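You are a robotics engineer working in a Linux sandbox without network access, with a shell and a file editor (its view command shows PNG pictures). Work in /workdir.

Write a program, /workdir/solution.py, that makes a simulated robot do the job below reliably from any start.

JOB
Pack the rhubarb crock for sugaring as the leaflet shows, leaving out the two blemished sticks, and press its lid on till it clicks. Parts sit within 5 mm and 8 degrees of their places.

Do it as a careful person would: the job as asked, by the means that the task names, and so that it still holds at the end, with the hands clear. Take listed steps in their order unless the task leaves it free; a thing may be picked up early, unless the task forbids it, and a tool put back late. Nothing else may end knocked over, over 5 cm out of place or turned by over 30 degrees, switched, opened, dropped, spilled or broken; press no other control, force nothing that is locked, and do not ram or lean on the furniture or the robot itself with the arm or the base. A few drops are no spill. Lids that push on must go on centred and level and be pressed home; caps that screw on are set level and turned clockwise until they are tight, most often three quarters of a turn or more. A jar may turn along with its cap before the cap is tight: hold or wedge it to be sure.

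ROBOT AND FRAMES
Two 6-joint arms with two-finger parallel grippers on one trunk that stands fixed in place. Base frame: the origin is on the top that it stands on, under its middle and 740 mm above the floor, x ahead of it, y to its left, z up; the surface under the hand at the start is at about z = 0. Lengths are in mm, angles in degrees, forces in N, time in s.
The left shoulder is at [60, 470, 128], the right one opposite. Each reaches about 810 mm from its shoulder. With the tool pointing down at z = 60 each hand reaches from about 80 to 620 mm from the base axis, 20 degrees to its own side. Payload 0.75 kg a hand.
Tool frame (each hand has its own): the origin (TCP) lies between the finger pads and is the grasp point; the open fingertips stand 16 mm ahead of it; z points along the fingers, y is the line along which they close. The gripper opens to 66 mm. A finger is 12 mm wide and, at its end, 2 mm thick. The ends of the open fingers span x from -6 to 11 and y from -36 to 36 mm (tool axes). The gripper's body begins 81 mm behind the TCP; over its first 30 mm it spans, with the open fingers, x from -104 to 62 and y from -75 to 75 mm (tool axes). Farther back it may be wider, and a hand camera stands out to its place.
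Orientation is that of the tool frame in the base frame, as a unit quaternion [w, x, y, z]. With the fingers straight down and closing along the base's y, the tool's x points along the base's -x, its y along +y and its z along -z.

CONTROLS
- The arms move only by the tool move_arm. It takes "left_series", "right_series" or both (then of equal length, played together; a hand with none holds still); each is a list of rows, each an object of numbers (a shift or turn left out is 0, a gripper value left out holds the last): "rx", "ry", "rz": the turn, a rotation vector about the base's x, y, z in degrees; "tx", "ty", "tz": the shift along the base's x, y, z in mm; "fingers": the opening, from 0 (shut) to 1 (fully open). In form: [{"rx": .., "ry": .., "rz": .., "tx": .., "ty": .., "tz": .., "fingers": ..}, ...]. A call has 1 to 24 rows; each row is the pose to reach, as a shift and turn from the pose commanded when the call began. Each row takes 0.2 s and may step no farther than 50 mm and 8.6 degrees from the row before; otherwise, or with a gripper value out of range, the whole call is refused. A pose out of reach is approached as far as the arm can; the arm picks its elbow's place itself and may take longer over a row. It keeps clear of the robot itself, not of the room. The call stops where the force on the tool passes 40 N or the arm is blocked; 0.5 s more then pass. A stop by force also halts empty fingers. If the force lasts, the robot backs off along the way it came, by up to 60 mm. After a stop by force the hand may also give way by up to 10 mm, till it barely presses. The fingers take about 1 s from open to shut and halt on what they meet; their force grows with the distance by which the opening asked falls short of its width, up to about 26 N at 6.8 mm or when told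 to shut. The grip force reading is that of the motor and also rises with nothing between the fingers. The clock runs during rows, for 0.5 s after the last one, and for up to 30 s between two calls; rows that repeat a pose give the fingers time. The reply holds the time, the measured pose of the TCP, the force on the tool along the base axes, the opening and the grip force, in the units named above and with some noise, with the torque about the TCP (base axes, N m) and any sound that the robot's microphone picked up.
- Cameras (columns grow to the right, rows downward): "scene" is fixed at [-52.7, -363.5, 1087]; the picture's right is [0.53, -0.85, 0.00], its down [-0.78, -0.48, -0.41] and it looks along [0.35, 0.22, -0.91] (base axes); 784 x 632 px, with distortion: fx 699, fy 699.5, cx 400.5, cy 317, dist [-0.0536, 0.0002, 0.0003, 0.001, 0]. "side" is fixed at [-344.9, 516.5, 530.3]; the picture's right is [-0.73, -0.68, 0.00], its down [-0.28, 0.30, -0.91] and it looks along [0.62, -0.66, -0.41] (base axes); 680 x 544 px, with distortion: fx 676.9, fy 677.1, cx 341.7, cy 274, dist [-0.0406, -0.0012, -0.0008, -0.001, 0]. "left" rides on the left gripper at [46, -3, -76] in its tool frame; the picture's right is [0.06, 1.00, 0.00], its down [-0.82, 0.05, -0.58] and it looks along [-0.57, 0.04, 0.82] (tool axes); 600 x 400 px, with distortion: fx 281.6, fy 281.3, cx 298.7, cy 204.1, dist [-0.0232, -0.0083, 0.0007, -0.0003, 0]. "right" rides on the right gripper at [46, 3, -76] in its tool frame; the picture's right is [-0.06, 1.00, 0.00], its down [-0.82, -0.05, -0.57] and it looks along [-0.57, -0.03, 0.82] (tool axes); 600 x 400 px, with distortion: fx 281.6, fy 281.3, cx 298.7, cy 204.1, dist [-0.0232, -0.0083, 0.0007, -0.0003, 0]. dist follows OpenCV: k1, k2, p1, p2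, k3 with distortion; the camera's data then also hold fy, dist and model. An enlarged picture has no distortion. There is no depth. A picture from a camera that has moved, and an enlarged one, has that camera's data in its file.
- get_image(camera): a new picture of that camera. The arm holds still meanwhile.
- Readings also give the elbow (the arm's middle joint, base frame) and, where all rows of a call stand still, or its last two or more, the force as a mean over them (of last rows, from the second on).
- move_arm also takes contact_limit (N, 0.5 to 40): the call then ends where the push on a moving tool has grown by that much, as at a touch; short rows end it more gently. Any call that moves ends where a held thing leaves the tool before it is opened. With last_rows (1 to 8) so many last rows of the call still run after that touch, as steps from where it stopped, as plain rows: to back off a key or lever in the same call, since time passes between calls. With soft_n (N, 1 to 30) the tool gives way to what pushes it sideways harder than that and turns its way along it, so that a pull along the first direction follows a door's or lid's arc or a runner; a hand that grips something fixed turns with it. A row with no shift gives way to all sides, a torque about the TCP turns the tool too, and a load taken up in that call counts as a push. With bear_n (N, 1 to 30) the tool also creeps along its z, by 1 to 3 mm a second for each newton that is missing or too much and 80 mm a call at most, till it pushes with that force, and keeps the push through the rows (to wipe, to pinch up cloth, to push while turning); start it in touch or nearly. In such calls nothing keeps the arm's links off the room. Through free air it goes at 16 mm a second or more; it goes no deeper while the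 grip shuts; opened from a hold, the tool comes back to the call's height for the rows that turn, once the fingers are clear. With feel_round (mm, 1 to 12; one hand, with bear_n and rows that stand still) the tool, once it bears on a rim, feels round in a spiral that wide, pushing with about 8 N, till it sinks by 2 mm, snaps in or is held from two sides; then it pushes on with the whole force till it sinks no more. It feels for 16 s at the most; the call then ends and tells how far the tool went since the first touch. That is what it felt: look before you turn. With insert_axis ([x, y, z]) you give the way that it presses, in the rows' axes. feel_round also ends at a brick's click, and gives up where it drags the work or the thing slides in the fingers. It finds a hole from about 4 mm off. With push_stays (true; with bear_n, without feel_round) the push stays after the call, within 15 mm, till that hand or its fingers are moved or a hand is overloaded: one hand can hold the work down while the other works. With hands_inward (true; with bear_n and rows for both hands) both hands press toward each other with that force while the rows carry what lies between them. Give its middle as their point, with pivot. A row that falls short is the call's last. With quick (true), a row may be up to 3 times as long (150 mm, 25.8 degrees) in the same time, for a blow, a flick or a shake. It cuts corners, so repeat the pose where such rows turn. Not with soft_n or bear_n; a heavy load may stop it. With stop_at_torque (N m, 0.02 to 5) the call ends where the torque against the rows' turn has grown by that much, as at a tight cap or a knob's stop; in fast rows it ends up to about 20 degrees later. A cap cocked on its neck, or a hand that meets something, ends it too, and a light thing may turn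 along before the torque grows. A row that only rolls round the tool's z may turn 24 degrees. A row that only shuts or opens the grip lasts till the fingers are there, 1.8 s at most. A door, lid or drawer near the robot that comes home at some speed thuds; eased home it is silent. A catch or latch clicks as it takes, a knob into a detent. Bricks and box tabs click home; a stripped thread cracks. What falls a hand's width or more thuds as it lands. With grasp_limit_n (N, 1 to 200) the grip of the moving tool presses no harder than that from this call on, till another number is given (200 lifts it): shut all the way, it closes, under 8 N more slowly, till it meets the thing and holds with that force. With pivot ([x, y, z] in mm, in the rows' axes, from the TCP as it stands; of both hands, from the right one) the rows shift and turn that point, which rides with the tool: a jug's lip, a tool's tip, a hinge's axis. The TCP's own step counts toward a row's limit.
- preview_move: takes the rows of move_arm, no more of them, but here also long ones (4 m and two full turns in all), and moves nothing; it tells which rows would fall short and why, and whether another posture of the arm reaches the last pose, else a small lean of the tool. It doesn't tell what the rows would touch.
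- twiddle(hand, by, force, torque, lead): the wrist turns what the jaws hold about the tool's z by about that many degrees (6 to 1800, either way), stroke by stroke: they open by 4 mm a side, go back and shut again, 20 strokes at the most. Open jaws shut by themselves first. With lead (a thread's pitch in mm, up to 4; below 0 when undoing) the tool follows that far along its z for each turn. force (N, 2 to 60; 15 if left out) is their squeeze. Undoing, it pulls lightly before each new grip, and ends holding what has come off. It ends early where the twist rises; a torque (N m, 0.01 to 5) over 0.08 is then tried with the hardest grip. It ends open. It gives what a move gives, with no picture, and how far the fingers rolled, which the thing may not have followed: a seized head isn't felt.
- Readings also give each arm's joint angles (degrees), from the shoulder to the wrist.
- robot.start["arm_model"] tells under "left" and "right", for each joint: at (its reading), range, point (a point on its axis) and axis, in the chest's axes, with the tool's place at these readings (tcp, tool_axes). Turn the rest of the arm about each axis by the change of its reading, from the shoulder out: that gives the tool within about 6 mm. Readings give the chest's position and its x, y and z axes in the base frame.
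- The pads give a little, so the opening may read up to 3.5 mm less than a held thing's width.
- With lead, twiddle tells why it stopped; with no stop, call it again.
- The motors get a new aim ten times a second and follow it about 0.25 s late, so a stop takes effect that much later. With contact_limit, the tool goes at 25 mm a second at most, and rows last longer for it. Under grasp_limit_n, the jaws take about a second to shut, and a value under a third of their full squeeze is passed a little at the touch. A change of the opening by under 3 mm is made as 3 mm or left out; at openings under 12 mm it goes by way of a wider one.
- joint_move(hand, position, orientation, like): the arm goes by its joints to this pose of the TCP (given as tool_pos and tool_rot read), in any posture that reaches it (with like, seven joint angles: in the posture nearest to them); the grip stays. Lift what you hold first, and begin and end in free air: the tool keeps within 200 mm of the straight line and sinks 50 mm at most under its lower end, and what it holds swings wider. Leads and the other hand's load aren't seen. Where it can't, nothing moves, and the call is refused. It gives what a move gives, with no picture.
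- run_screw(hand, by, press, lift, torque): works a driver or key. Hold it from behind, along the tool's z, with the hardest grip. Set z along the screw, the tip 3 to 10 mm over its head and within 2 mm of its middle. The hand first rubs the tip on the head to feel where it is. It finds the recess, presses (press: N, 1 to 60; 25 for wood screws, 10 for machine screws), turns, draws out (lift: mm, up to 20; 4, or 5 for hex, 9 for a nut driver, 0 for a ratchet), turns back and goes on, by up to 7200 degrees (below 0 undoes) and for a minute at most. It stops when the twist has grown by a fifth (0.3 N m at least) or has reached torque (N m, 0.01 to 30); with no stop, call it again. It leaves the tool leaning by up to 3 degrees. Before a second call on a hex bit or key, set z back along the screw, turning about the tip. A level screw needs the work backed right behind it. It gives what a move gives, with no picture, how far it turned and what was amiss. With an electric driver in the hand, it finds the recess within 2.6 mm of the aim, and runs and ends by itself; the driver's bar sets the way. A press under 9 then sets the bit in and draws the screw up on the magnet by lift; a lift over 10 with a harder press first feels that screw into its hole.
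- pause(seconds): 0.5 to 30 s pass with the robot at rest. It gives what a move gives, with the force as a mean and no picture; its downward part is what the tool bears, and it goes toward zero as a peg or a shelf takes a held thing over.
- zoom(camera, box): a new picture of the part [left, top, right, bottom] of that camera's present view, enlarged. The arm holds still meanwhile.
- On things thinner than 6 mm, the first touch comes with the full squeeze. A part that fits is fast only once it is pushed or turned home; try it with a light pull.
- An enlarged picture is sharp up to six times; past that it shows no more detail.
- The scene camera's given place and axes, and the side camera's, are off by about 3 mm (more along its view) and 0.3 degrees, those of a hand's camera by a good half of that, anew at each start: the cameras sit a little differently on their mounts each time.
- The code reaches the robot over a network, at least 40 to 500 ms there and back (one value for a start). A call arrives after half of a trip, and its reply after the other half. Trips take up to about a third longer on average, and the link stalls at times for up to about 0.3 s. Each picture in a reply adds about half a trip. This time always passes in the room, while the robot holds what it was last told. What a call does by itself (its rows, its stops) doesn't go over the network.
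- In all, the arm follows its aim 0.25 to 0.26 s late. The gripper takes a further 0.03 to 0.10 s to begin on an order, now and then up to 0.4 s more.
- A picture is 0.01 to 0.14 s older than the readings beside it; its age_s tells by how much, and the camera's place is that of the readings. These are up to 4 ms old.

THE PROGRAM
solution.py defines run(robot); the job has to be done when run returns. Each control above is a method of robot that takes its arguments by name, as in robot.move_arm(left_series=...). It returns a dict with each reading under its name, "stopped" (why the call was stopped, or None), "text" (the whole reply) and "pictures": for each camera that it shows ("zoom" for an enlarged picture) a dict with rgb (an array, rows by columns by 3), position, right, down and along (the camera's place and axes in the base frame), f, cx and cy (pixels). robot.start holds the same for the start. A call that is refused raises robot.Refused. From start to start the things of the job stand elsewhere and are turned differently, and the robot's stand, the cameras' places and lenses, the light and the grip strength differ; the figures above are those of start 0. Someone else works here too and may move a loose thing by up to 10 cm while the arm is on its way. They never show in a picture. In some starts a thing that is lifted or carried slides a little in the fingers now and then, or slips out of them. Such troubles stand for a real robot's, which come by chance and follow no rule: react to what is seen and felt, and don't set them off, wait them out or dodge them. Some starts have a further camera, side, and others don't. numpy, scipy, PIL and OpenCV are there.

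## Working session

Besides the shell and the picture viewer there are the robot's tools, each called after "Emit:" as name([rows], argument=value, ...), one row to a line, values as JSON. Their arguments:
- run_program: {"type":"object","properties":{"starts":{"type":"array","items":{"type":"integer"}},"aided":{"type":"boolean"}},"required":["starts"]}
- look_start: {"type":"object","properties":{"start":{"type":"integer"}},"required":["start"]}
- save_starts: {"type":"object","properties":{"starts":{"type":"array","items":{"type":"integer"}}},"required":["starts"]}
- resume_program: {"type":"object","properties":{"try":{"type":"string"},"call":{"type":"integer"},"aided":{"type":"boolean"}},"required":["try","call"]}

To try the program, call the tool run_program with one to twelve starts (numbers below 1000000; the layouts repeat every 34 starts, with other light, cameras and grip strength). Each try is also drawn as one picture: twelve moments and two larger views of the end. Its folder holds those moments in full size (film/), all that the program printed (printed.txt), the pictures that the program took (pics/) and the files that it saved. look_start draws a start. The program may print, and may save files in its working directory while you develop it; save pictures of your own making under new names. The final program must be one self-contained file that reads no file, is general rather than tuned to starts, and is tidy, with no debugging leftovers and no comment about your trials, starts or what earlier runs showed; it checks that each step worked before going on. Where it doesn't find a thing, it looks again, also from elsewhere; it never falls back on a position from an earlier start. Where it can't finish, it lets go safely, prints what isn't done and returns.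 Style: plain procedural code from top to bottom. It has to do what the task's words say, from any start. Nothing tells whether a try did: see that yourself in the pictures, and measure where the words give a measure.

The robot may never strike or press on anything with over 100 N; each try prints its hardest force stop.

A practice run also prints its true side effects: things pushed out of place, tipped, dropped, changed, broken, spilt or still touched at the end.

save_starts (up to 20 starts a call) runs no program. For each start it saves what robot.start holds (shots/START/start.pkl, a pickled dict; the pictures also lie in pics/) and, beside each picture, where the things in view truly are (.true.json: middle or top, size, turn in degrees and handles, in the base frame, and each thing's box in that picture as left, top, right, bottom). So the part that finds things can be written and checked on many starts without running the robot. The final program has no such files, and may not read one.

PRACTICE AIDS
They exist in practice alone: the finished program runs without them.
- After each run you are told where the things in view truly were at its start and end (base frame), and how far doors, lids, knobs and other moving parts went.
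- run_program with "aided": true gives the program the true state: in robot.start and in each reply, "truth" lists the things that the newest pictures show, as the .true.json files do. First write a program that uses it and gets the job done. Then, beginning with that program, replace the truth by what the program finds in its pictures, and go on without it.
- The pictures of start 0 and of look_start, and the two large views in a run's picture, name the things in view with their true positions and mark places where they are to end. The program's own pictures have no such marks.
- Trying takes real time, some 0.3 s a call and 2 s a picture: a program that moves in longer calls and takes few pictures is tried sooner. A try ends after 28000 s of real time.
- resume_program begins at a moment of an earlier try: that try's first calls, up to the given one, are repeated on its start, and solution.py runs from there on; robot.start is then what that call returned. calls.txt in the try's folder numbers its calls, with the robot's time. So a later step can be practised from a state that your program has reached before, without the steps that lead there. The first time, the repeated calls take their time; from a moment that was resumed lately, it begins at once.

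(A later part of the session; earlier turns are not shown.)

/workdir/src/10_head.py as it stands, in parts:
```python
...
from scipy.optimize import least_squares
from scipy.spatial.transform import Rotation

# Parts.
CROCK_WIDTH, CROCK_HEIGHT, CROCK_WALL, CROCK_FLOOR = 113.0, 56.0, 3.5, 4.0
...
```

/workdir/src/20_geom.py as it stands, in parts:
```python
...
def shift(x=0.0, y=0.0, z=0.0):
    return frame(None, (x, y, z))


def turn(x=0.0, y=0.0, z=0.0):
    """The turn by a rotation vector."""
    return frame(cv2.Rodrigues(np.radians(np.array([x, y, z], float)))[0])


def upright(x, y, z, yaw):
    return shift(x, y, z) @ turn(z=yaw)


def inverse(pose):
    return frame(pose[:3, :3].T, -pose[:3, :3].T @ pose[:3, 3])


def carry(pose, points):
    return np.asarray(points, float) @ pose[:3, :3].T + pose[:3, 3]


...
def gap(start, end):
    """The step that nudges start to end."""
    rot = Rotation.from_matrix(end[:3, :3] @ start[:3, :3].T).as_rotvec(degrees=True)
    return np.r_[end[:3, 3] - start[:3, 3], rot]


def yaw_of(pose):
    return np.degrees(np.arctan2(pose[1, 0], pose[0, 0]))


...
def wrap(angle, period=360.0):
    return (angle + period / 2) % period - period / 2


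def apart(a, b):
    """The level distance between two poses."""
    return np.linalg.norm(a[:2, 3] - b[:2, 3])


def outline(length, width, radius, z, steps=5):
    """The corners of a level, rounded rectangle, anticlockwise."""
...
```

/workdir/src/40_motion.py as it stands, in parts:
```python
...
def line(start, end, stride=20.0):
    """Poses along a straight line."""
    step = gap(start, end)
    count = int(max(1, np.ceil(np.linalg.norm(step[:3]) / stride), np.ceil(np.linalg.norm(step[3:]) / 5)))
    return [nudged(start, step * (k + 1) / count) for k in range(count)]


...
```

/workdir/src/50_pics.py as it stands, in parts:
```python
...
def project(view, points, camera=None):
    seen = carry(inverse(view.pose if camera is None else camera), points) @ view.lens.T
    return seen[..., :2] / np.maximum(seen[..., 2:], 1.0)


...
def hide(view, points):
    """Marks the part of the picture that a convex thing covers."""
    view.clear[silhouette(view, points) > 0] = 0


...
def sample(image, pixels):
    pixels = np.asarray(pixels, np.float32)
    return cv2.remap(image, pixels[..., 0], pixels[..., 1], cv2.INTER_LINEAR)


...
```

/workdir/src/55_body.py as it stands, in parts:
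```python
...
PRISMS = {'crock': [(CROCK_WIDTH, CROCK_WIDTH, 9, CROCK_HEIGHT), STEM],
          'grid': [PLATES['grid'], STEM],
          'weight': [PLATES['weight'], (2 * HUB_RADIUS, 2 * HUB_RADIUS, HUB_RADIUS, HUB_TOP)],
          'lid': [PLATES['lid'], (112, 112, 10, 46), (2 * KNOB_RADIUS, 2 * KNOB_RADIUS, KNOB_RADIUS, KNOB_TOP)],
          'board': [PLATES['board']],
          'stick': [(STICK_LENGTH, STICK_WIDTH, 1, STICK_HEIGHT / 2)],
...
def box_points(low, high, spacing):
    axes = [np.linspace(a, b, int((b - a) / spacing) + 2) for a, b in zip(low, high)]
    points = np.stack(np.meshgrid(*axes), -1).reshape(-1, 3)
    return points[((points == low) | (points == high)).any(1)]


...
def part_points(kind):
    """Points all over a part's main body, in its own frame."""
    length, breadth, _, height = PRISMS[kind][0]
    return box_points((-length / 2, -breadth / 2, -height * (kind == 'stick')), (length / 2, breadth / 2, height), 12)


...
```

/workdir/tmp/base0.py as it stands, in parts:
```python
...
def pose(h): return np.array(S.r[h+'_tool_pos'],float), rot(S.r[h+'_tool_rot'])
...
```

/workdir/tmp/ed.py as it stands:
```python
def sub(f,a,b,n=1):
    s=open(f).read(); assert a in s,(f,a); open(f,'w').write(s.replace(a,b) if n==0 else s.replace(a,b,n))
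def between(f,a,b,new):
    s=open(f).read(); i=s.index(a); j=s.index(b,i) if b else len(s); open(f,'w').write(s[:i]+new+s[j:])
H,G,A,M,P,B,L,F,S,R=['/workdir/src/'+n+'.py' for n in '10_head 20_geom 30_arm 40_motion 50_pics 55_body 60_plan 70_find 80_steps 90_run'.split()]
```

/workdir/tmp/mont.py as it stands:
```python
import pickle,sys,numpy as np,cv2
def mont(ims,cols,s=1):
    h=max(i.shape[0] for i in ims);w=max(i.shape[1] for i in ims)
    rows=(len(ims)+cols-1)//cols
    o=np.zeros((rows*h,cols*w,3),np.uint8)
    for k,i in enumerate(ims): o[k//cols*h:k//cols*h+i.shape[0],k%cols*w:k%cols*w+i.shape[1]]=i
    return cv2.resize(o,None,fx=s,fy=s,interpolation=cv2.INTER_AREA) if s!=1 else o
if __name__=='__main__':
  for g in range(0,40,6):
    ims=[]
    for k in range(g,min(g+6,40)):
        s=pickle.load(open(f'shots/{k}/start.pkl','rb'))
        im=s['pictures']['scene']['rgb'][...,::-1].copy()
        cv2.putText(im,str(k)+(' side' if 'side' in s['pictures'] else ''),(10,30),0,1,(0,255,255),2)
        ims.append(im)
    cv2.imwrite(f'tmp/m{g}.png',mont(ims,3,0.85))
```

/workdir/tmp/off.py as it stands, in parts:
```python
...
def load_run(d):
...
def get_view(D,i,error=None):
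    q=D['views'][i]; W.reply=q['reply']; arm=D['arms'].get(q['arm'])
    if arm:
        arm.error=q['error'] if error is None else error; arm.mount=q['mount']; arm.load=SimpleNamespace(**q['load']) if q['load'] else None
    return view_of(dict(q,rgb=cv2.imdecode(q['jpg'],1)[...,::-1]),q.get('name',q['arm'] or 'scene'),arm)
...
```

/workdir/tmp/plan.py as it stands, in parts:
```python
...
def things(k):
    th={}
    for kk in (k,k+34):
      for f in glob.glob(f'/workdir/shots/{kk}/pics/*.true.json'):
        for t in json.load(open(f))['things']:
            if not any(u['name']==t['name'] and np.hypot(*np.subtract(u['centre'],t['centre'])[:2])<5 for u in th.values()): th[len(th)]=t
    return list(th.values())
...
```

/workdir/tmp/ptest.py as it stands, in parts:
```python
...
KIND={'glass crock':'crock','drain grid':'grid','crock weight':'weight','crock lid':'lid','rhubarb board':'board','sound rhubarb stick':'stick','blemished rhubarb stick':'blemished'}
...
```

View /workdir/tmp/a.png

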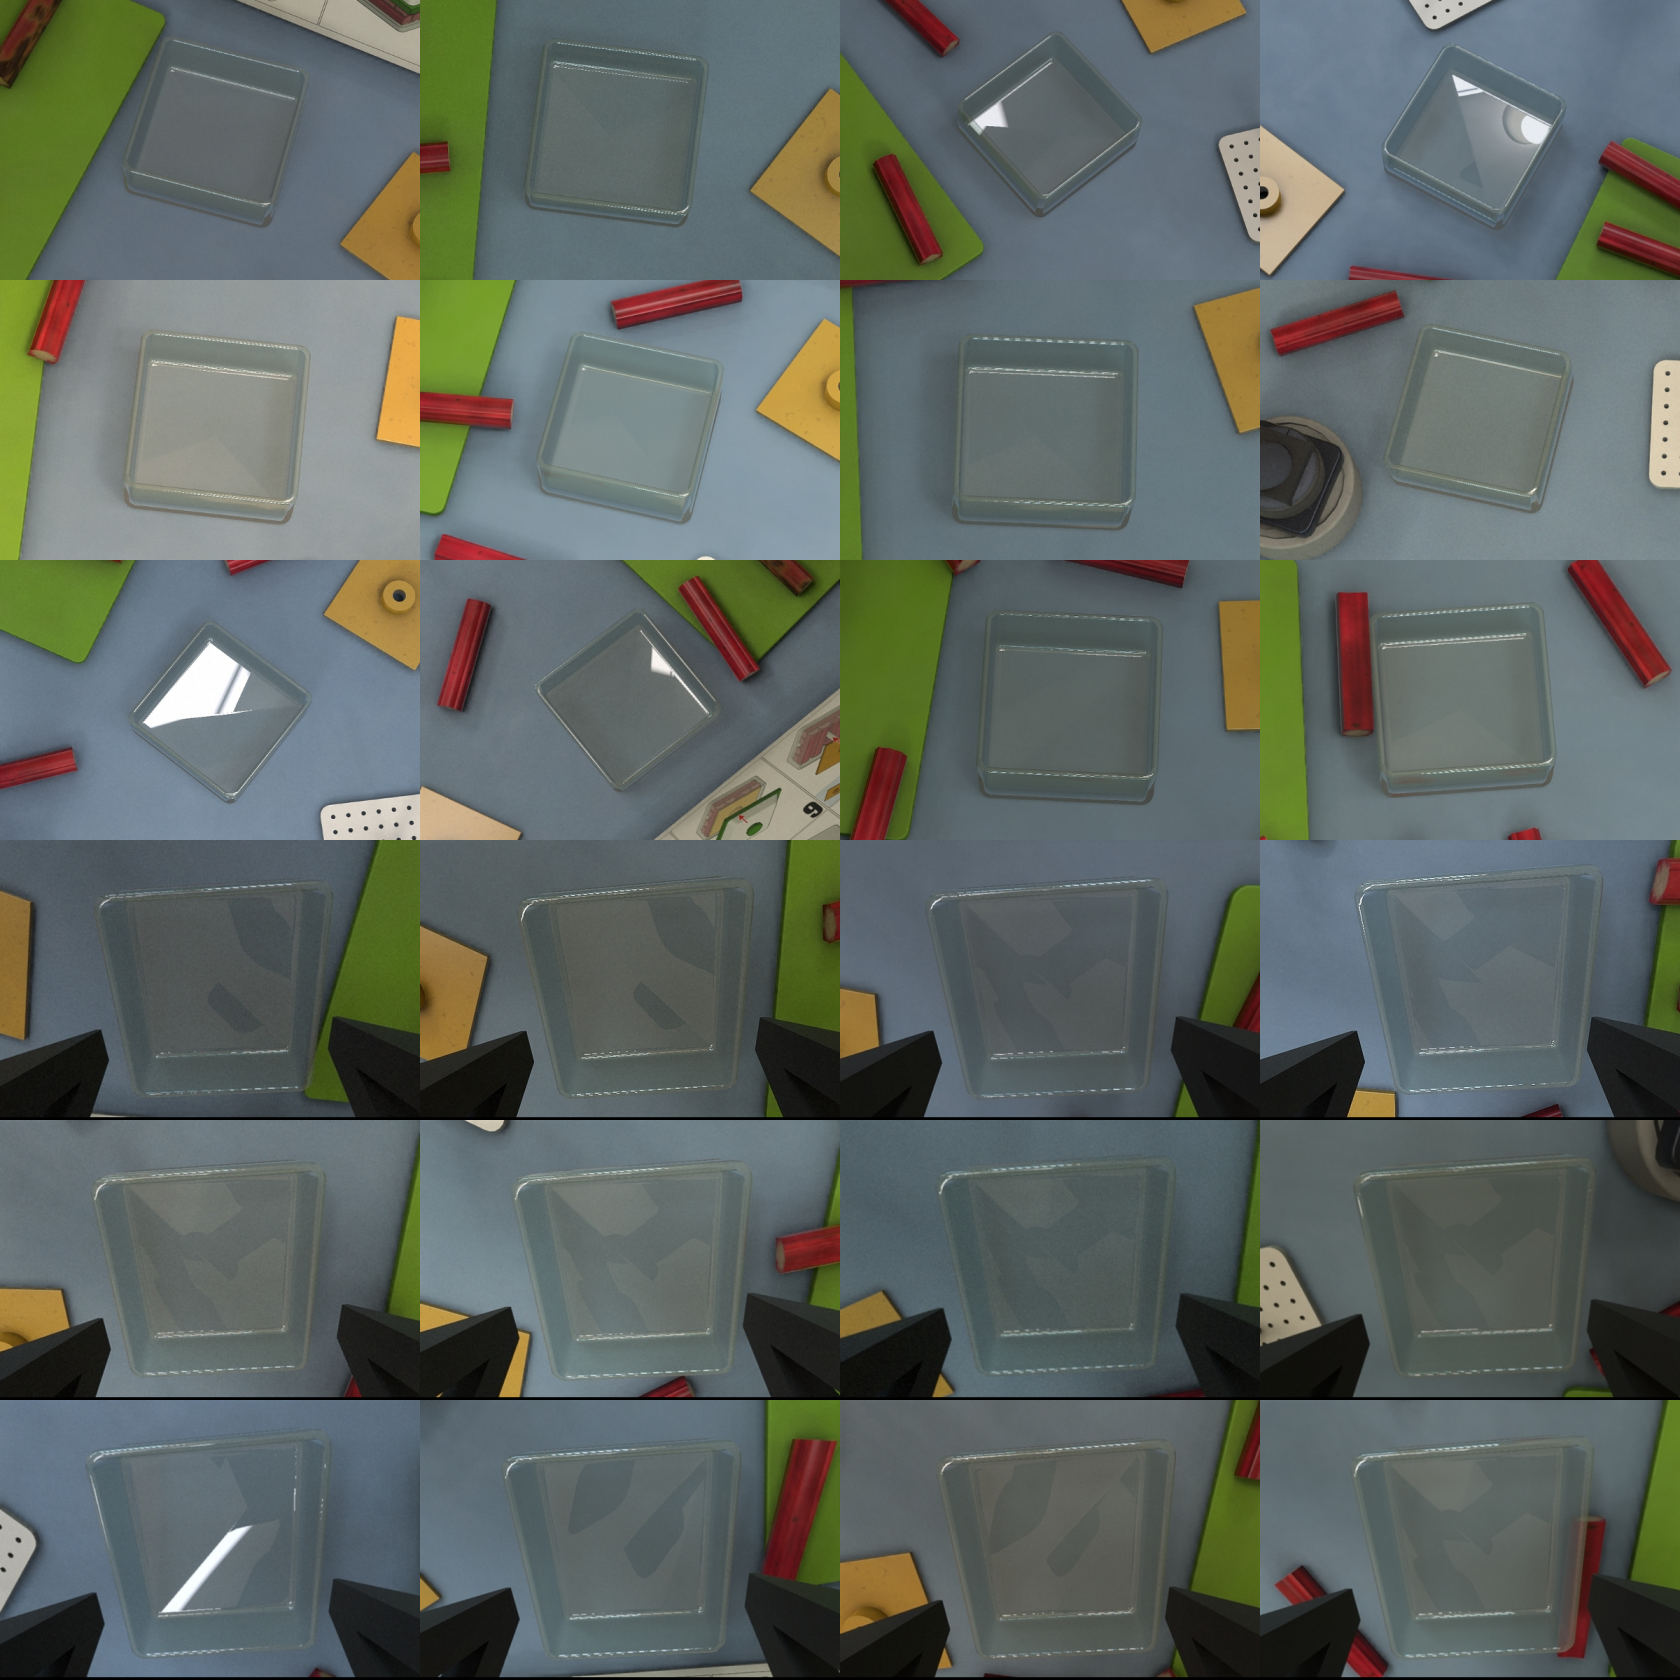

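```bash
cd /workdir/tmp; cat > t4.py <<'E'
from off import *
def plan_view(view,z,box,step):
    x,y=np.meshgrid(np.arange(box[0],box[1],step),np.arange(box[2],box[3],step),indexing='ij')
    return project(view,np.stack([x,y,np.full(x.shape,z)],-1))
ims=[]
for k in (102,103,105,108,109,110):
    D=load_run(f'/workdir/runs/011_start{k}')
    for i in (0,1,[i for i,q in enumerate(D['views']) if q['where'][1]=='measure_crock'][0]):
        v=get_view(D,i); C=D['views'][4]['crock']
        x,y=np.meshgrid(np.arange(-100,100,.7),np.arange(-100,100,.7),indexing='ij')
        px=project(v,carry(C,np.stack([x,y,np.full(x.shape,56)],-1)))
        b=sample(v.blue,px); b0=np.median(b[:20]); 
        ims.append(cv2.cvtColor(np.clip(180+(b-b0)*1500,0,255).astype(np.uint8),cv2.COLOR_GRAY2BGR))
cv2.imwrite('a.png',mont(ims,6,1))
E
python3 t4.py
```

```text
(no output)
```

View /workdir/tmp/a.png

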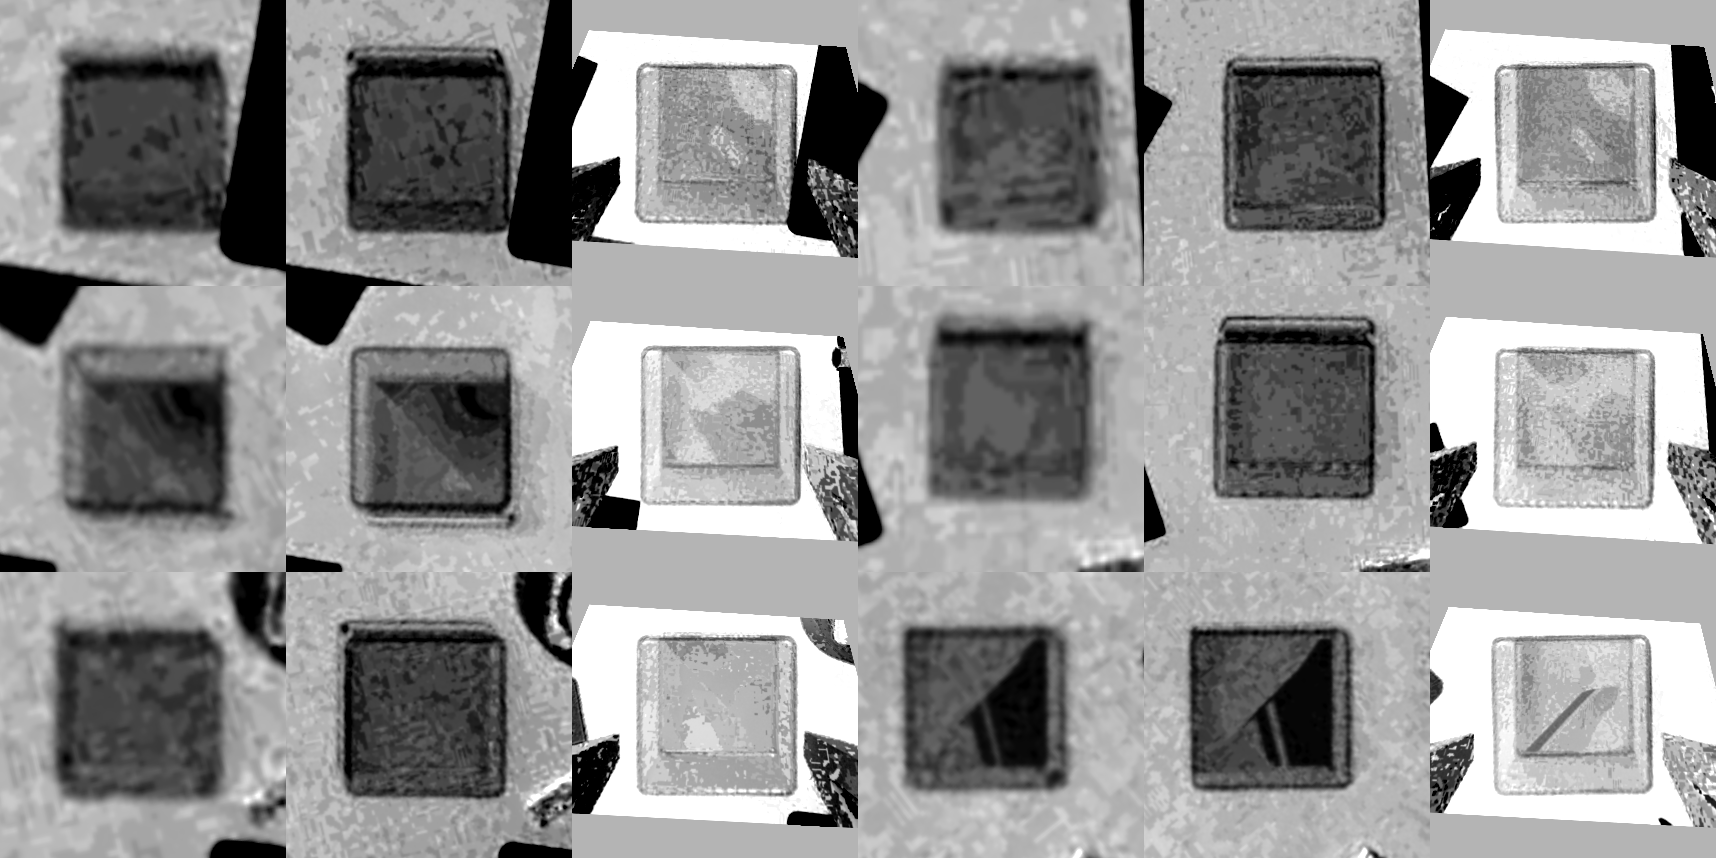

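```bash
cd /workdir/tmp; cat > t5.py <<'E'
from off import *
im=np.full((900,1800,3),255,np.uint8)
o=np.arange(46,66,.1)
def prof(v,C,k,ch):
    t=np.linspace(-42,42,60)
    P=np.stack(np.broadcast_arrays(o[None],t[:,None],56.),-1)
    px=project(v,carry(C@turn(z=90*k),P)); b=sample(ch,px); ok=sample(v.clear.astype(np.float32),px).min(1)>.99
    if ok.sum()<10: return None
    b=b[ok]; return np.median(b-b[:,-20:].mean(1,keepdims=True),0)
def add(v,C,row):
    for k in range(4):
        p=prof(v,C,k,v.blue)
        if p is None: continue
        pts=np.c_[450*k+(o-46)*22,row*300+60-p*1300]
        cv2.polylines(im,[pts.astype(np.int32)],False,tuple(int(c) for c in np.random.randint(0,200,3)),1,cv2.LINE_AA)
for k in range(102,114):
    D=load_run(f'/workdir/runs/011_start{k}')
    i=[i for i,q in enumerate(D['views']) if q['where'][1]=='measure_crock'][0]
    add(get_view(D,i),D['views'][4]['crock'],0)
D=load_run('/workdir/runs/010_start2')
for c in (34,72,179,268,396,504,528):
    i=D['idx'][c]; add(get_view(D,i),D['views'][i+1]['crock'],1)
for c in (92,137,195,248,309,362,436,491):
    i=D['idx'][c]; v=get_view(D,i); a=D['arms']['right']; hide(v,carry(v.tool@a.load.held,part_points('stick')*1.1)); add(v,D['views'][i+1]['crock']@turn(z=90*(c>300)),2)
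for k in range(4):
    for x in (50,53,56.5,60): cv2.line(im,(int(450*k+(x-46)*22),0),(int(450*k+(x-46)*22),900),(200,200,200))
cv2.imwrite('a.png',im)
E
python3 t5.py
```

```text
(no output)
```

View /workdir/tmp/a.png

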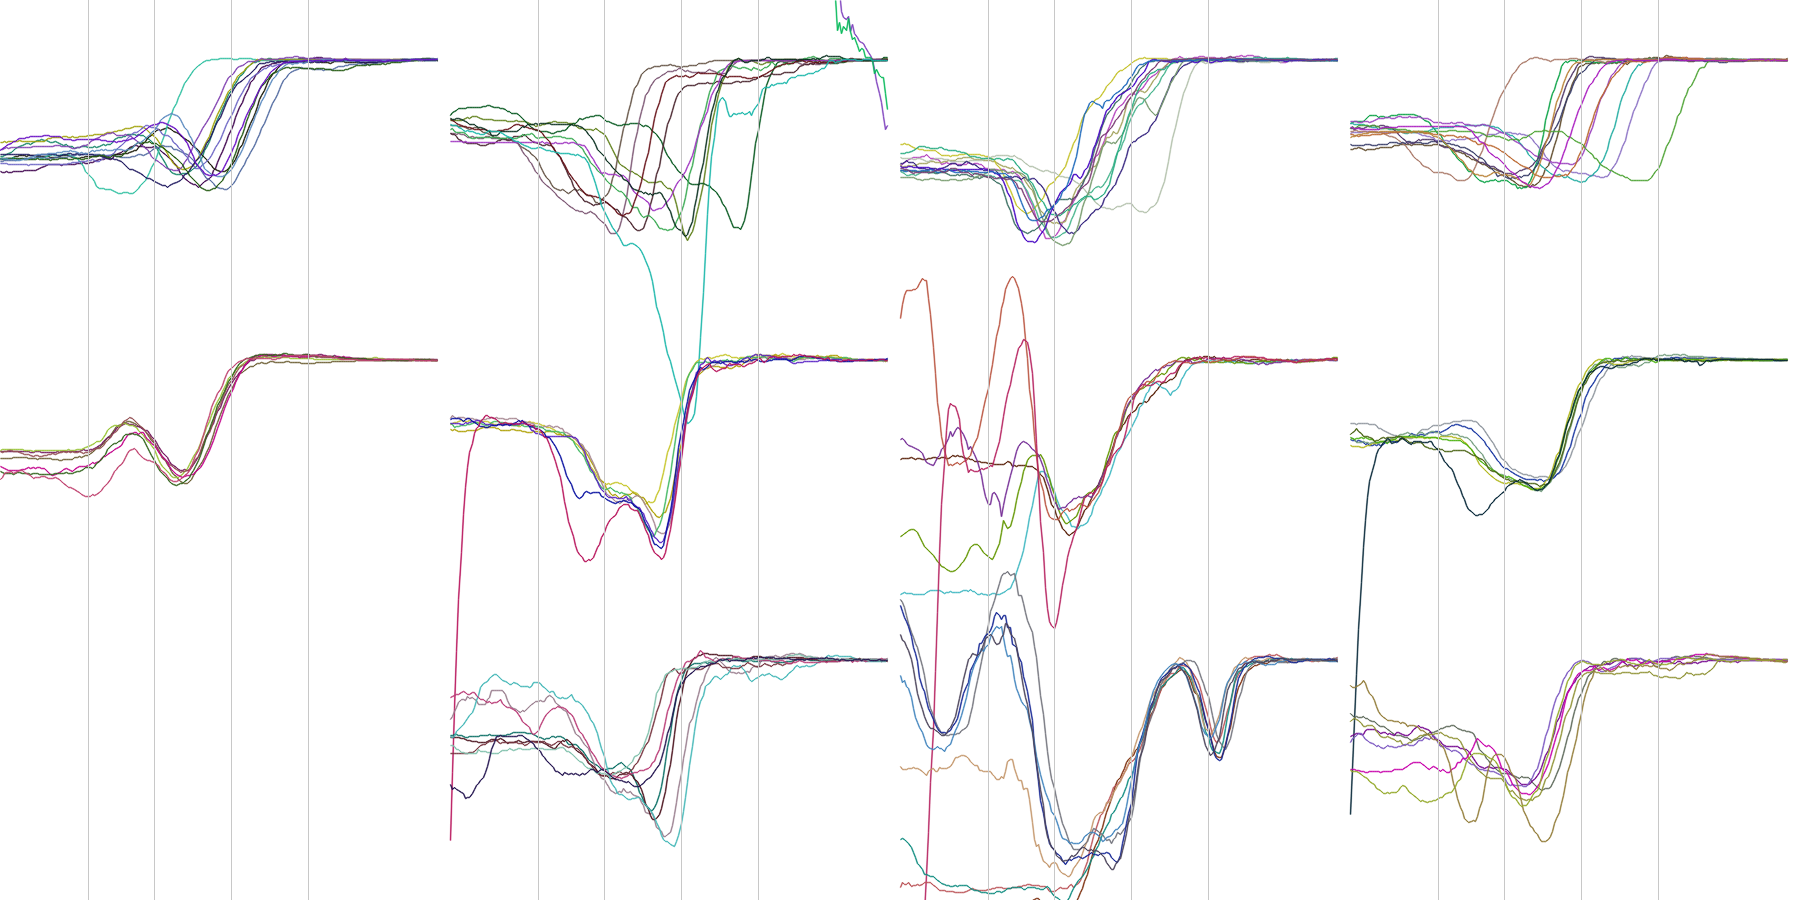

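```bash
cd /workdir/tmp; python3 - <<'E'
from off import *
ims=[]
for k in (102,103,105,106,107,108,110,111):
    D=pickle.load(open(f'/workdir/runs/011_start{k}/log.pkl','rb'))
    ims.append(cv2.imdecode(D['views'][-2]['jpg'],1))
D=pickle.load(open(f'/workdir/runs/010_start2/log.pkl','rb'))
for q in D['views']:
    if q['call']>530 and q['arm'] and len(ims)<12: ims.append(cv2.imdecode(q['jpg'],1))
cv2.imwrite('a.png',mont(ims,4,0.75))
E
```

```text
(no output)
```

View /workdir/tmp/a.png

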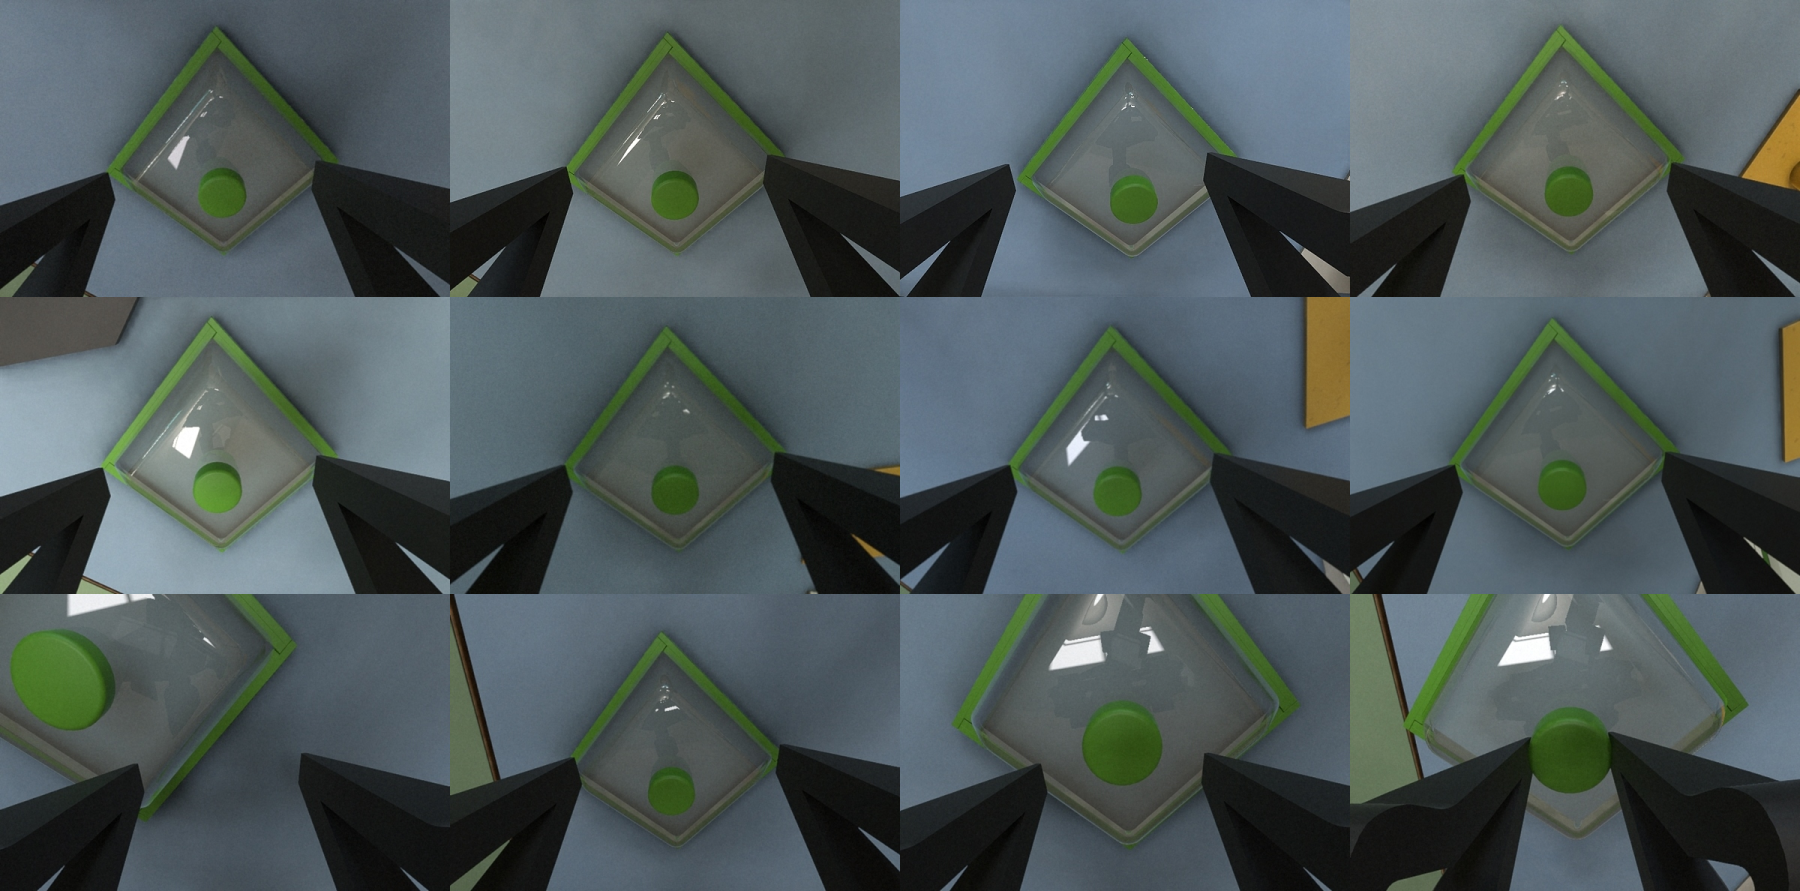

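```bash
cd /workdir/tmp; cat > ../src/70_find.py <<'E'
# ---------------------------------------------------------------- finding things

# The bench in plan, as a picture whose columns run along x and whose rows run along y.
PLAN_STEP, PLAN_SIZE = 2.0, (350, 650)
PLAN = shift(-40, -760) @ np.diag([PLAN_STEP, PLAN_STEP, 1, 1])
# For each kind of part: the height at which its outline is sought, how wide a band inside
# the outline has its colour, and the least match that counts.
SOUGHT = {'board': (8, 10, 0.55), 'crock': (CROCK_HEIGHT, 6, 0.4), 'grid': (5, 8, 0.6), 'weight': (3, 8, 0.6),
          'lid': (8, 5, 0.45), 'stick': (12, 11, 0.55)}


def plan_of(view, image, z):
    """The image as seen from straight above, for things at the level z."""
    warp = view.lens @ (inverse(view.pose) @ shift(z=z) @ PLAN)[:3, [0, 1, 3]]
    columns, rows = np.meshgrid(*map(np.arange, PLAN_SIZE))
    ahead = warp[2, 0] * columns + warp[2, 1] * rows + warp[2, 2] > 1
    return ahead * cv2.warpPerspective(image * view.clear, warp, PLAN_SIZE, flags=cv2.INTER_LINEAR | cv2.WARP_INVERSE_MAP)


def search(view, kind):
    """The places, the likeliest first, where a part's outline matches a patch of its colour."""
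    (length, breadth), (z, band, least) = PRISMS[kind][0][:2], SOUGHT[kind]
    plan = plan_of(view, colour(view, kind), z).astype(np.float32)
    half = int((np.hypot(length, breadth) / 2 + 10) / PLAN_STEP)
    cells = np.dstack(np.meshgrid(*[np.arange(-half, half + 1) * PLAN_STEP] * 2))
    yaws, scores = np.arange(0, 90 if length == breadth else 180, 3), []
    for yaw in yaws:
        beyond = (np.abs(cells @ turn(z=yaw)[:2, :2]) - (length / 2, breadth / 2)).max(2)
        inner, outer = (beyond < 0) & (beyond > -band), (beyond > 1) & (beyond < 7)
        scores.append(cv2.filter2D(plan, -1, inner / inner.sum() - outer / outer.sum(), borderType=cv2.BORDER_CONSTANT))
    score, best, places = np.max(scores, 0), np.argmax(scores, 0), []
    while score.max() > least:
        row, column = np.unravel_index(score.argmax(), score.shape)
        places.append(upright(*carry(PLAN, (column, row, 0))[:2], z, yaws[best[row, column]]))
        places[-1] = (score.max(), places[-1])
        taken = carry(np.linalg.inv(PLAN) @ places[-1][1], outline(1.5 * length, 1.5 * breadth, 1, 0))
        cv2.fillConvexPoly(score, taken[:, :2].round().astype(np.int32), 0)
    return places


def shade_of(view, pose):
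    """The median colour measures of a stick's top."""
    pixels = project(view, carry(pose, box_points((-40, -4, 5), (40, 4, 6), 3)))[None]
    return np.median(sample(view.red, pixels)), np.median(sample(view.blue, pixels))


def find_leaflets(view):
    """The poses of the leaflets, which lean back from a foot that faces the robot."""
    paper = plan_of(view, ((view.red - view.blue > -0.02) & (view.light > 4.3)).astype(np.float32), 0) > 0.5
    paper = cv2.morphologyEx(paper.astype(np.uint8), cv2.MORPH_OPEN, np.ones((3, 3), np.uint8))
    return paper
E
python3 - <<'E'
exec(open('/workdir/tmp/ed.py').read())
between(P,"def colour(view, kind):","# ---------------------------------------------------------------- fitting",'''def greyish(view):
    """The pixels that may show the bench top, bare or through glass."""
    return (np.abs(view.red + 0.1) < 0.14) & (np.abs(view.blue - 0.05) < 0.16) & (view.light > 3.8)


def colour(view, kind):
    """The pixels that have the colour of a kind of part."""
    red, blue = view.red, view.blue
    if kind == 'stick':
        mask = red > 0.12
    elif kind == 'weight':
        mask = (red - blue > 0.25) & (red > 0.0) & (red < 0.45)
    elif kind in ('grid', 'stem'):
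        mask = (red - blue > -0.02) & (red < 0.3) & (blue > -0.35) & (view.light > 4.3)
    elif kind == 'crock':
        size = 2 * int(12 * view.lens[0, 0] / view.pose[2, 3]) + 1
        bench = cv2.dilate(np.where(greyish(view), cv2.blur(blue, (5, 5)), -1), np.ones((size, size), np.uint8))
        mask = greyish(view) & (bench - blue > 0.045) & (red - blue < 0.05)
    else:
        mask = (blue < -0.35) & (red < -0.08)
    return cv2.GaussianBlur(mask.astype(np.float32), (0, 0), 0.7)


''')
E
cat > t6.py <<'E'
from off import *
from plan import things
import time
from ptest import KIND
ims=[]
for k in range(102,114):
    D=load_run(f'/workdir/runs/011_start{k}'); v=get_view(D,0); T=things(k%34); t0=time.time(); out=[]
    for kind in SOUGHT:
        tr=[t for t in T if KIND.get(t['name']) in ((kind,) if kind!='stick' else ('stick','blemished'))]
        s=''
        for sc,p in search(v,kind):
            t=min(tr,key=lambda t:np.hypot(*(t['centre'][:2]-p[:2,3]))); d=np.hypot(*(t['centre'][:2]-p[:2,3]))
            if kind=='stick':
                r,b=shade_of(v,p); s+=f" {sc:.2f}{t['name'][0] if d<20 else '!'}{b/r:.2f}"
            else: s+=f' {sc:.2f}'+(f'({d:.0f},{wrap(yaw_of(p)-t["yaw"],90):.0f})' if d<25 else f'!{p[:2,3].round()}')
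        out.append(kind+s)
    print(k,f'{time.time()-t0:.1f}',' | '.join(out))
    ims.append(cv2.cvtColor(find_leaflets(v)*255,cv2.COLOR_GRAY2BGR))
cv2.imwrite('a.png',mont(ims,6,.7))
E
python3 t6.py
```

```text
102 2.6 board 0.87(6,0) | crock 0.48(4,-1) | grid 0.82(6,1) | weight 0.85(6,0) | lid 0.76(6,1) | stick 0.85b-1.22 0.81b-0.63 0.81s0.08 0.81s0.04 0.78s0.04 0.78s0.09 0.70s0.05 0.67!-1.62 0.58!-2.98 0.57!-3.07 0.57!-3.01 0.57!-2.97 0.55!-0.44
103 2.7 board 0.88(13,0) | crock 0.68(14,0) | grid 0.85(15,-1) | weight 0.85(14,0) | lid 0.77(14,0) | stick 0.87b-1.29 0.81s0.04 0.81b-0.58 0.80s0.01 0.76s0.07 0.76s0.03 0.74s0.07 0.71!-1.62 0.62s0.05 0.60s0.02 0.59!-1.53 0.58!-1.62 0.57s0.08 0.56!-2.76 0.56!-2.52 0.56!-2.74 0.56!-2.47
104 2.6 board 0.73(12,1) | crock 0.53(10,-1) | grid 0.81(13,0) | weight 0.85(15,2) 0.66![610. 490.] | lid 0.61(13,-1) | stick 0.88b-1.19 0.85s0.05 0.85b-0.54 0.84s-0.00 0.83s0.05 0.77s0.05 0.69s0.04 0.66s0.07 0.62s0.04 0.58!-1.57 0.58!-1.58 0.56!-3.02 0.56!-3.02 0.56!-2.95
105 2.6 board 0.85(0,0) | crock 0.52(1,0) | grid 0.86![ 406. -188.] 0.85(1,0) | weight 0.74(1,0) | lid 0.79(1,-1) | stick 0.88s0.03 0.87b-1.14 0.83s0.01 0.82b-0.46 0.80s0.06 0.79s0.01 0.79s0.06 0.74s0.04 0.73s0.07 0.71s0.06 0.60!-0.11
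106 2.6 board 0.77(4,0) | crock 0.66(7,-2) | grid | weight 0.86(7,0) | lid 0.65(9,-2) | stick 0.87b-1.22 0.85b-0.59 0.82s0.03 0.81s0.04 0.80s0.07 0.80s0.01 0.72s0.04 0.72s-0.03 0.61s0.06 0.59s0.10 0.57!-2.97 0.57!-3.02 0.56!-3.06 0.56!-3.11
107 2.6 board 0.74(10,0) | crock 0.48(11,-3) | grid 0.86(7,0) | weight 0.85(7,0) | lid 0.49(7,0) | stick 0.85b-1.28 0.81b-0.67 0.78s0.02 0.71s0.09 0.71s0.08 0.69s0.01 0.67s0.02 0.66s0.09 0.62s0.05 0.61s0.02 0.57!-3.14 0.56!-3.15 0.56!-3.22 0.56!-3.19 0.56!-2.30
108 2.5 board 0.75(8,1) | crock 0.61(11,-1) | grid 0.84(8,0) 0.73![ 610. -710.] | weight 0.85(11,1) | lid 0.70(13,0) | stick 0.85s0.02 0.85b-1.27 0.82b-0.59 0.79s0.08 0.78s0.01 0.77s0.03 0.77s0.06 0.71s0.08 0.65!-2.02 0.62s0.02 0.61s0.02
109 2.6 board 0.77(2,0) | crock 0.69(4,-1) | grid 0.82(1,1) | weight 0.82(2,-1) | lid 0.75(1,0) | stick 0.83b-1.28 0.81b-0.71 0.79s0.08 0.73s0.09 0.71s0.08 0.69s-0.01 0.69s0.01 0.68s0.05 0.65s0.02 0.61s0.02 0.56!-3.15
110 2.6 board 0.87(14,0) | crock 0.85(11,-1) | grid 0.87(11,-2) | weight 0.87(13,0) | lid 0.81(12,1) 0.52![406.  56.] | stick 0.86b-1.21 0.84!-1.54 0.84s0.05 0.84s0.04 0.84s0.03 0.83!-1.55 0.82b-0.58 0.79s0.09 0.76s0.06 0.70s0.02 0.66s0.03 0.60!-1.87 0.57!-2.92 0.57!-3.01 0.57!-3.00 0.56!-2.82 0.55s0.06
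111 2.8 board 0.68(4,-1) | crock 0.72(2,1) | grid 0.83![ 362. -318.] 0.79(5,1) | weight 0.76(4,1) | lid 0.60(4,1) | stick 0.82b-1.32 0.80s-0.01 0.79b-0.69 0.78s0.00 0.77s0.03 0.75s0.10 0.71s0.07 0.71s0.06 0.57!-1.68 0.56s0.04
112 2.6 board 0.70(12,-2) | crock 0.57(11,0) | grid 0.85(11,1) | weight 0.86(11,-2) | lid 0.77(13,-1) | stick 0.87s0.02 0.86b-0.60 0.85b-1.29 0.82s0.07 0.82s0.00 0.81s0.01 0.79s0.07 0.70s0.07 0.63s0.05 0.62s0.07 0.57!-3.12 0.57!-3.09 0.56!-3.01 0.56!-0.46 0.56!-3.18
113 2.7 board 0.86(4,0) | crock 0.48(5,2) | grid 0.81(6,1) | weight 0.84(7,0) | lid 0.67(5,0) | stick 0.86b-1.24 0.81s0.04 0.80b-0.66 0.80s0.08 0.77s0.00 0.75s0.06 0.75s0.04 0.73s0.03 0.72s0.01 0.58s0.06 0.56!-3.04 0.56!-3.02 0.56!-3.10 0.55!-3.04
```

View /workdir/tmp/a.png

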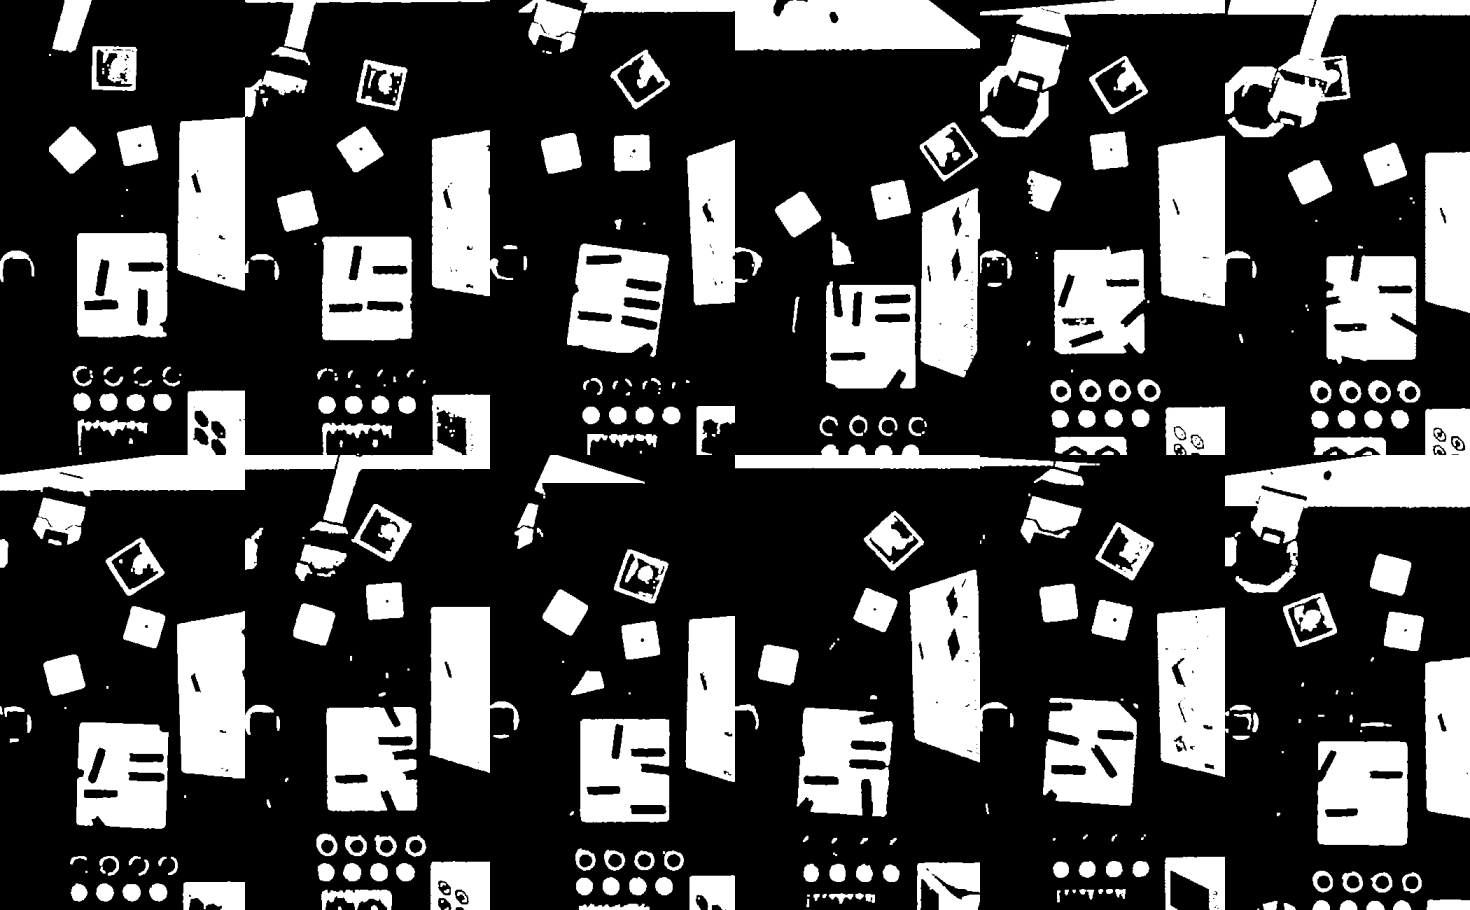

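```bash
cd /workdir/tmp; cat > ../src/70_find.py <<'E'
# ---------------------------------------------------------------- finding things

# The bench in plan, as a picture whose columns run along x and whose rows run along y.
PLAN_STEP, PLAN_SIZE = 2.0, (360, 720)
PLAN = shift(-40, -740) @ np.diag([PLAN_STEP, PLAN_STEP, 1, 1])
# For each kind of part: the height at which its outline is sought, how wide a band inside
# the outline has its colour, and the least match that counts.
SOUGHT = {'board': (8, 10, 0.5), 'crock': (CROCK_HEIGHT, 6, 0.2), 'weight': (3, 8, 0.65), 'grid': (5, 8, 0.65),
          'lid': (8, 5, 0.5), 'stick': (12, 11, 0.55)}


def plan_of(view, mask, z):
    """A mask as seen from straight above, for things at the level z; one half where nothing is seen."""
    warp = view.lens @ (inverse(view.pose) @ shift(z=z) @ PLAN)[:3, [0, 1, 3]]
    columns, rows = np.meshgrid(*map(np.arange, PLAN_SIZE))
    ahead = warp[2, 0] * columns + warp[2, 1] * rows + warp[2, 2] > 1
    plan = cv2.warpPerspective((mask - 0.5) * view.clear, warp, PLAN_SIZE, flags=cv2.INTER_LINEAR | cv2.WARP_INVERSE_MAP)
    return (plan * ahead + 0.5).astype(np.float32)


def search(view, kind):
    """The places, the likeliest first, where a part's outline matches a patch of its colour."""
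    (length, breadth), (z, band, least) = PRISMS[kind][0][:2], SOUGHT[kind]
    plan = plan_of(view, colour(view, kind), z)
    half = int((np.hypot(length, breadth) / 2 + 10) / PLAN_STEP)
    cells = np.dstack(np.meshgrid(*[np.arange(-half, half + 1) * PLAN_STEP] * 2))
    yaws, scores = np.arange(0, 90 if length == breadth else 180, 3), []
    for yaw in yaws:
        beyond = (np.abs(cells @ turn(z=yaw)[:2, :2]) - (length / 2, breadth / 2)).max(2)
        inner, outer = (beyond < 0) & (beyond > -band), (beyond > 1) & (beyond < 7)
        scores.append(cv2.filter2D(plan, -1, inner / inner.sum() - outer / outer.sum()))
    score, best, places = np.max(scores, 0), np.argmax(scores, 0), []
    while score.max() > least:
        row, column = np.unravel_index(score.argmax(), score.shape)
        pose = upright(*carry(PLAN, (column, row, 0))[:2], z, yaws[best[row, column]])
        red, blue = shade_of(view, pose)
        places.append(SimpleNamespace(kind=kind, pose=pose, match=score.max(), red=red, blue=blue, eye=view.pose[:3, 3]))
        taken = carry(np.linalg.inv(PLAN) @ pose, outline(1.5 * length, 1.5 * breadth, 1, 0))
        cv2.fillConvexPoly(score, taken[:, :2].round().astype(np.int32), 0)
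    return places


def shade_of(view, pose):
    """The median colour measures along a part's middle line."""
    pixels = project(view, carry(pose, box_points((-40, -4, 2), (40, 4, 3), 3)))[None]
    return np.median(sample(view.red, pixels)), np.median(sample(view.blue, pixels))


def is_sound(red, blue):
    """Sound sticks are crimson, blemished ones brown."""
    return red > 0.4 and blue > -0.22 * red


def find_leaflets(view):
    """The poses of the leaflets, which lean back from a foot that faces the robot."""
    paper = (plan_of(view, colour(view, 'grid'), 0) > 0.75).astype(np.uint8)
    _, labels, boxes, _ = cv2.connectedComponentsWithStats(cv2.morphologyEx(paper, cv2.MORPH_OPEN, np.ones((2, 2), np.uint8)))
    for label in np.flatnonzero((boxes[:, 0] * PLAN_STEP > 380) & (boxes[:, 3] * PLAN_STEP > 150)):
        rows = np.flatnonzero((labels == label).any(1))
        x, y, _ = carry(PLAN, np.c_[(labels[rows] == label).argmax(1), rows, 0 * rows]).T
        slope, offset = siegelslopes(x, y)
        foot = y[np.abs(x - offset - slope * y) < 5]
        if abs(slope) < 0.5 and np.ptp(foot) > 100:
            half = PRISMS['leaflet'][0][1] / 2 - 5
            middle = max(foot.min() + half, foot.max() - half, key=abs)
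            yield upright(offset + slope * middle, middle, 0, -np.degrees(np.arctan(slope))) @ turn(y=30) @ shift(10)
E
python3 - <<'E'
exec(open('/workdir/tmp/ed.py').read())
sub(H,"from scipy.spatial.transform import Rotation\n","from scipy.spatial.transform import Rotation\nfrom scipy.stats import siegelslopes\n")
sub(P,"mask = red > 0.12\n","mask = red - 0.25 * blue > 0.42\n")
sub(P,"(blue > -0.35) & (view.light > 4.3)\n","(blue > -0.35) & (view.light > 4.3) | (view.rgb.min(2) > 215)\n")
E
cat > t6.py <<'E'
from off import *
from plan import things
import time
from ptest import KIND
for k in range(102,114):
    D=load_run(f'/workdir/runs/011_start{k}'); v=get_view(D,0); T=things(k%34); t0=time.time(); out=[]
    for p in find_leaflets(v):
        tr=[upright(*t['centre'][:2],0,t['yaw']+90)@shift(-96.5)@turn(y=30)@shift(10) for t in T if 'leaflet' in t['name']]
        t=min(tr,key=lambda t:apart(t,p)); out.append('L'+str(gap(t,p)[[0,1,5]].round() if apart(t,p)<150 else p[:2,3].round()))
        hide(v,carry(p,part_points('leaflet')))
    for kind in SOUGHT:
        tr=[t for t in T if KIND.get(t['name']) in ((kind,) if kind!='stick' else ('stick','blemished'))]
        s=''; good=[]
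        for c in search(v,kind):
            p,sc=c.pose,c.match
            t=min(tr,key=lambda t:np.hypot(*(t['centre'][:2]-p[:2,3]))); d=np.hypot(*(t['centre'][:2]-p[:2,3]))
            if kind=='stick':
                if d<20 and is_sound(c.red,c.blue)==(t['name'][0]=='s'): good.append(sc)
                elif p[1,3]<450: s+=f" {sc:.2f}{t['name'][0] if d<20 else '!'}{c.red:.1f},{c.blue:.1f}"
            else: s+=f' {sc:.2f}'+(f'({d:.0f},{wrap(yaw_of(p)-t["yaw"],90):.0f})' if d<25 else f'!')+(f'{c.red-c.blue:.2f}' if kind in('grid','weight') else '')
        out.append(kind[:2]+s+(f' n{len(good)} {min(good):.2f}' if good else ''))
    print(k,'|'.join(out))
E
python3 t6.py
```

```text
102 L[12.  3. -0.]|L[507. 570.]|bo 0.87(6,0)|cr 0.48(4,-1) 0.27! 0.25! 0.24! 0.23! 0.22! 0.21! 0.20!|we 0.85(6,0)1.03|gr 0.82(6,1)0.15|li 0.76(6,1)|st n10 0.69Traceback (most recent call last):
  File "/workdir/tmp/t6.py", line 9, in <module>
    t=min(tr,key=lambda t:apart(t,p)); out.append('L'+str(gap(t,p)[[0,1,5]].round() if apart(t,p)<150 else p[:2,3].round()))
ValueError: min() iterable argument is empty
```

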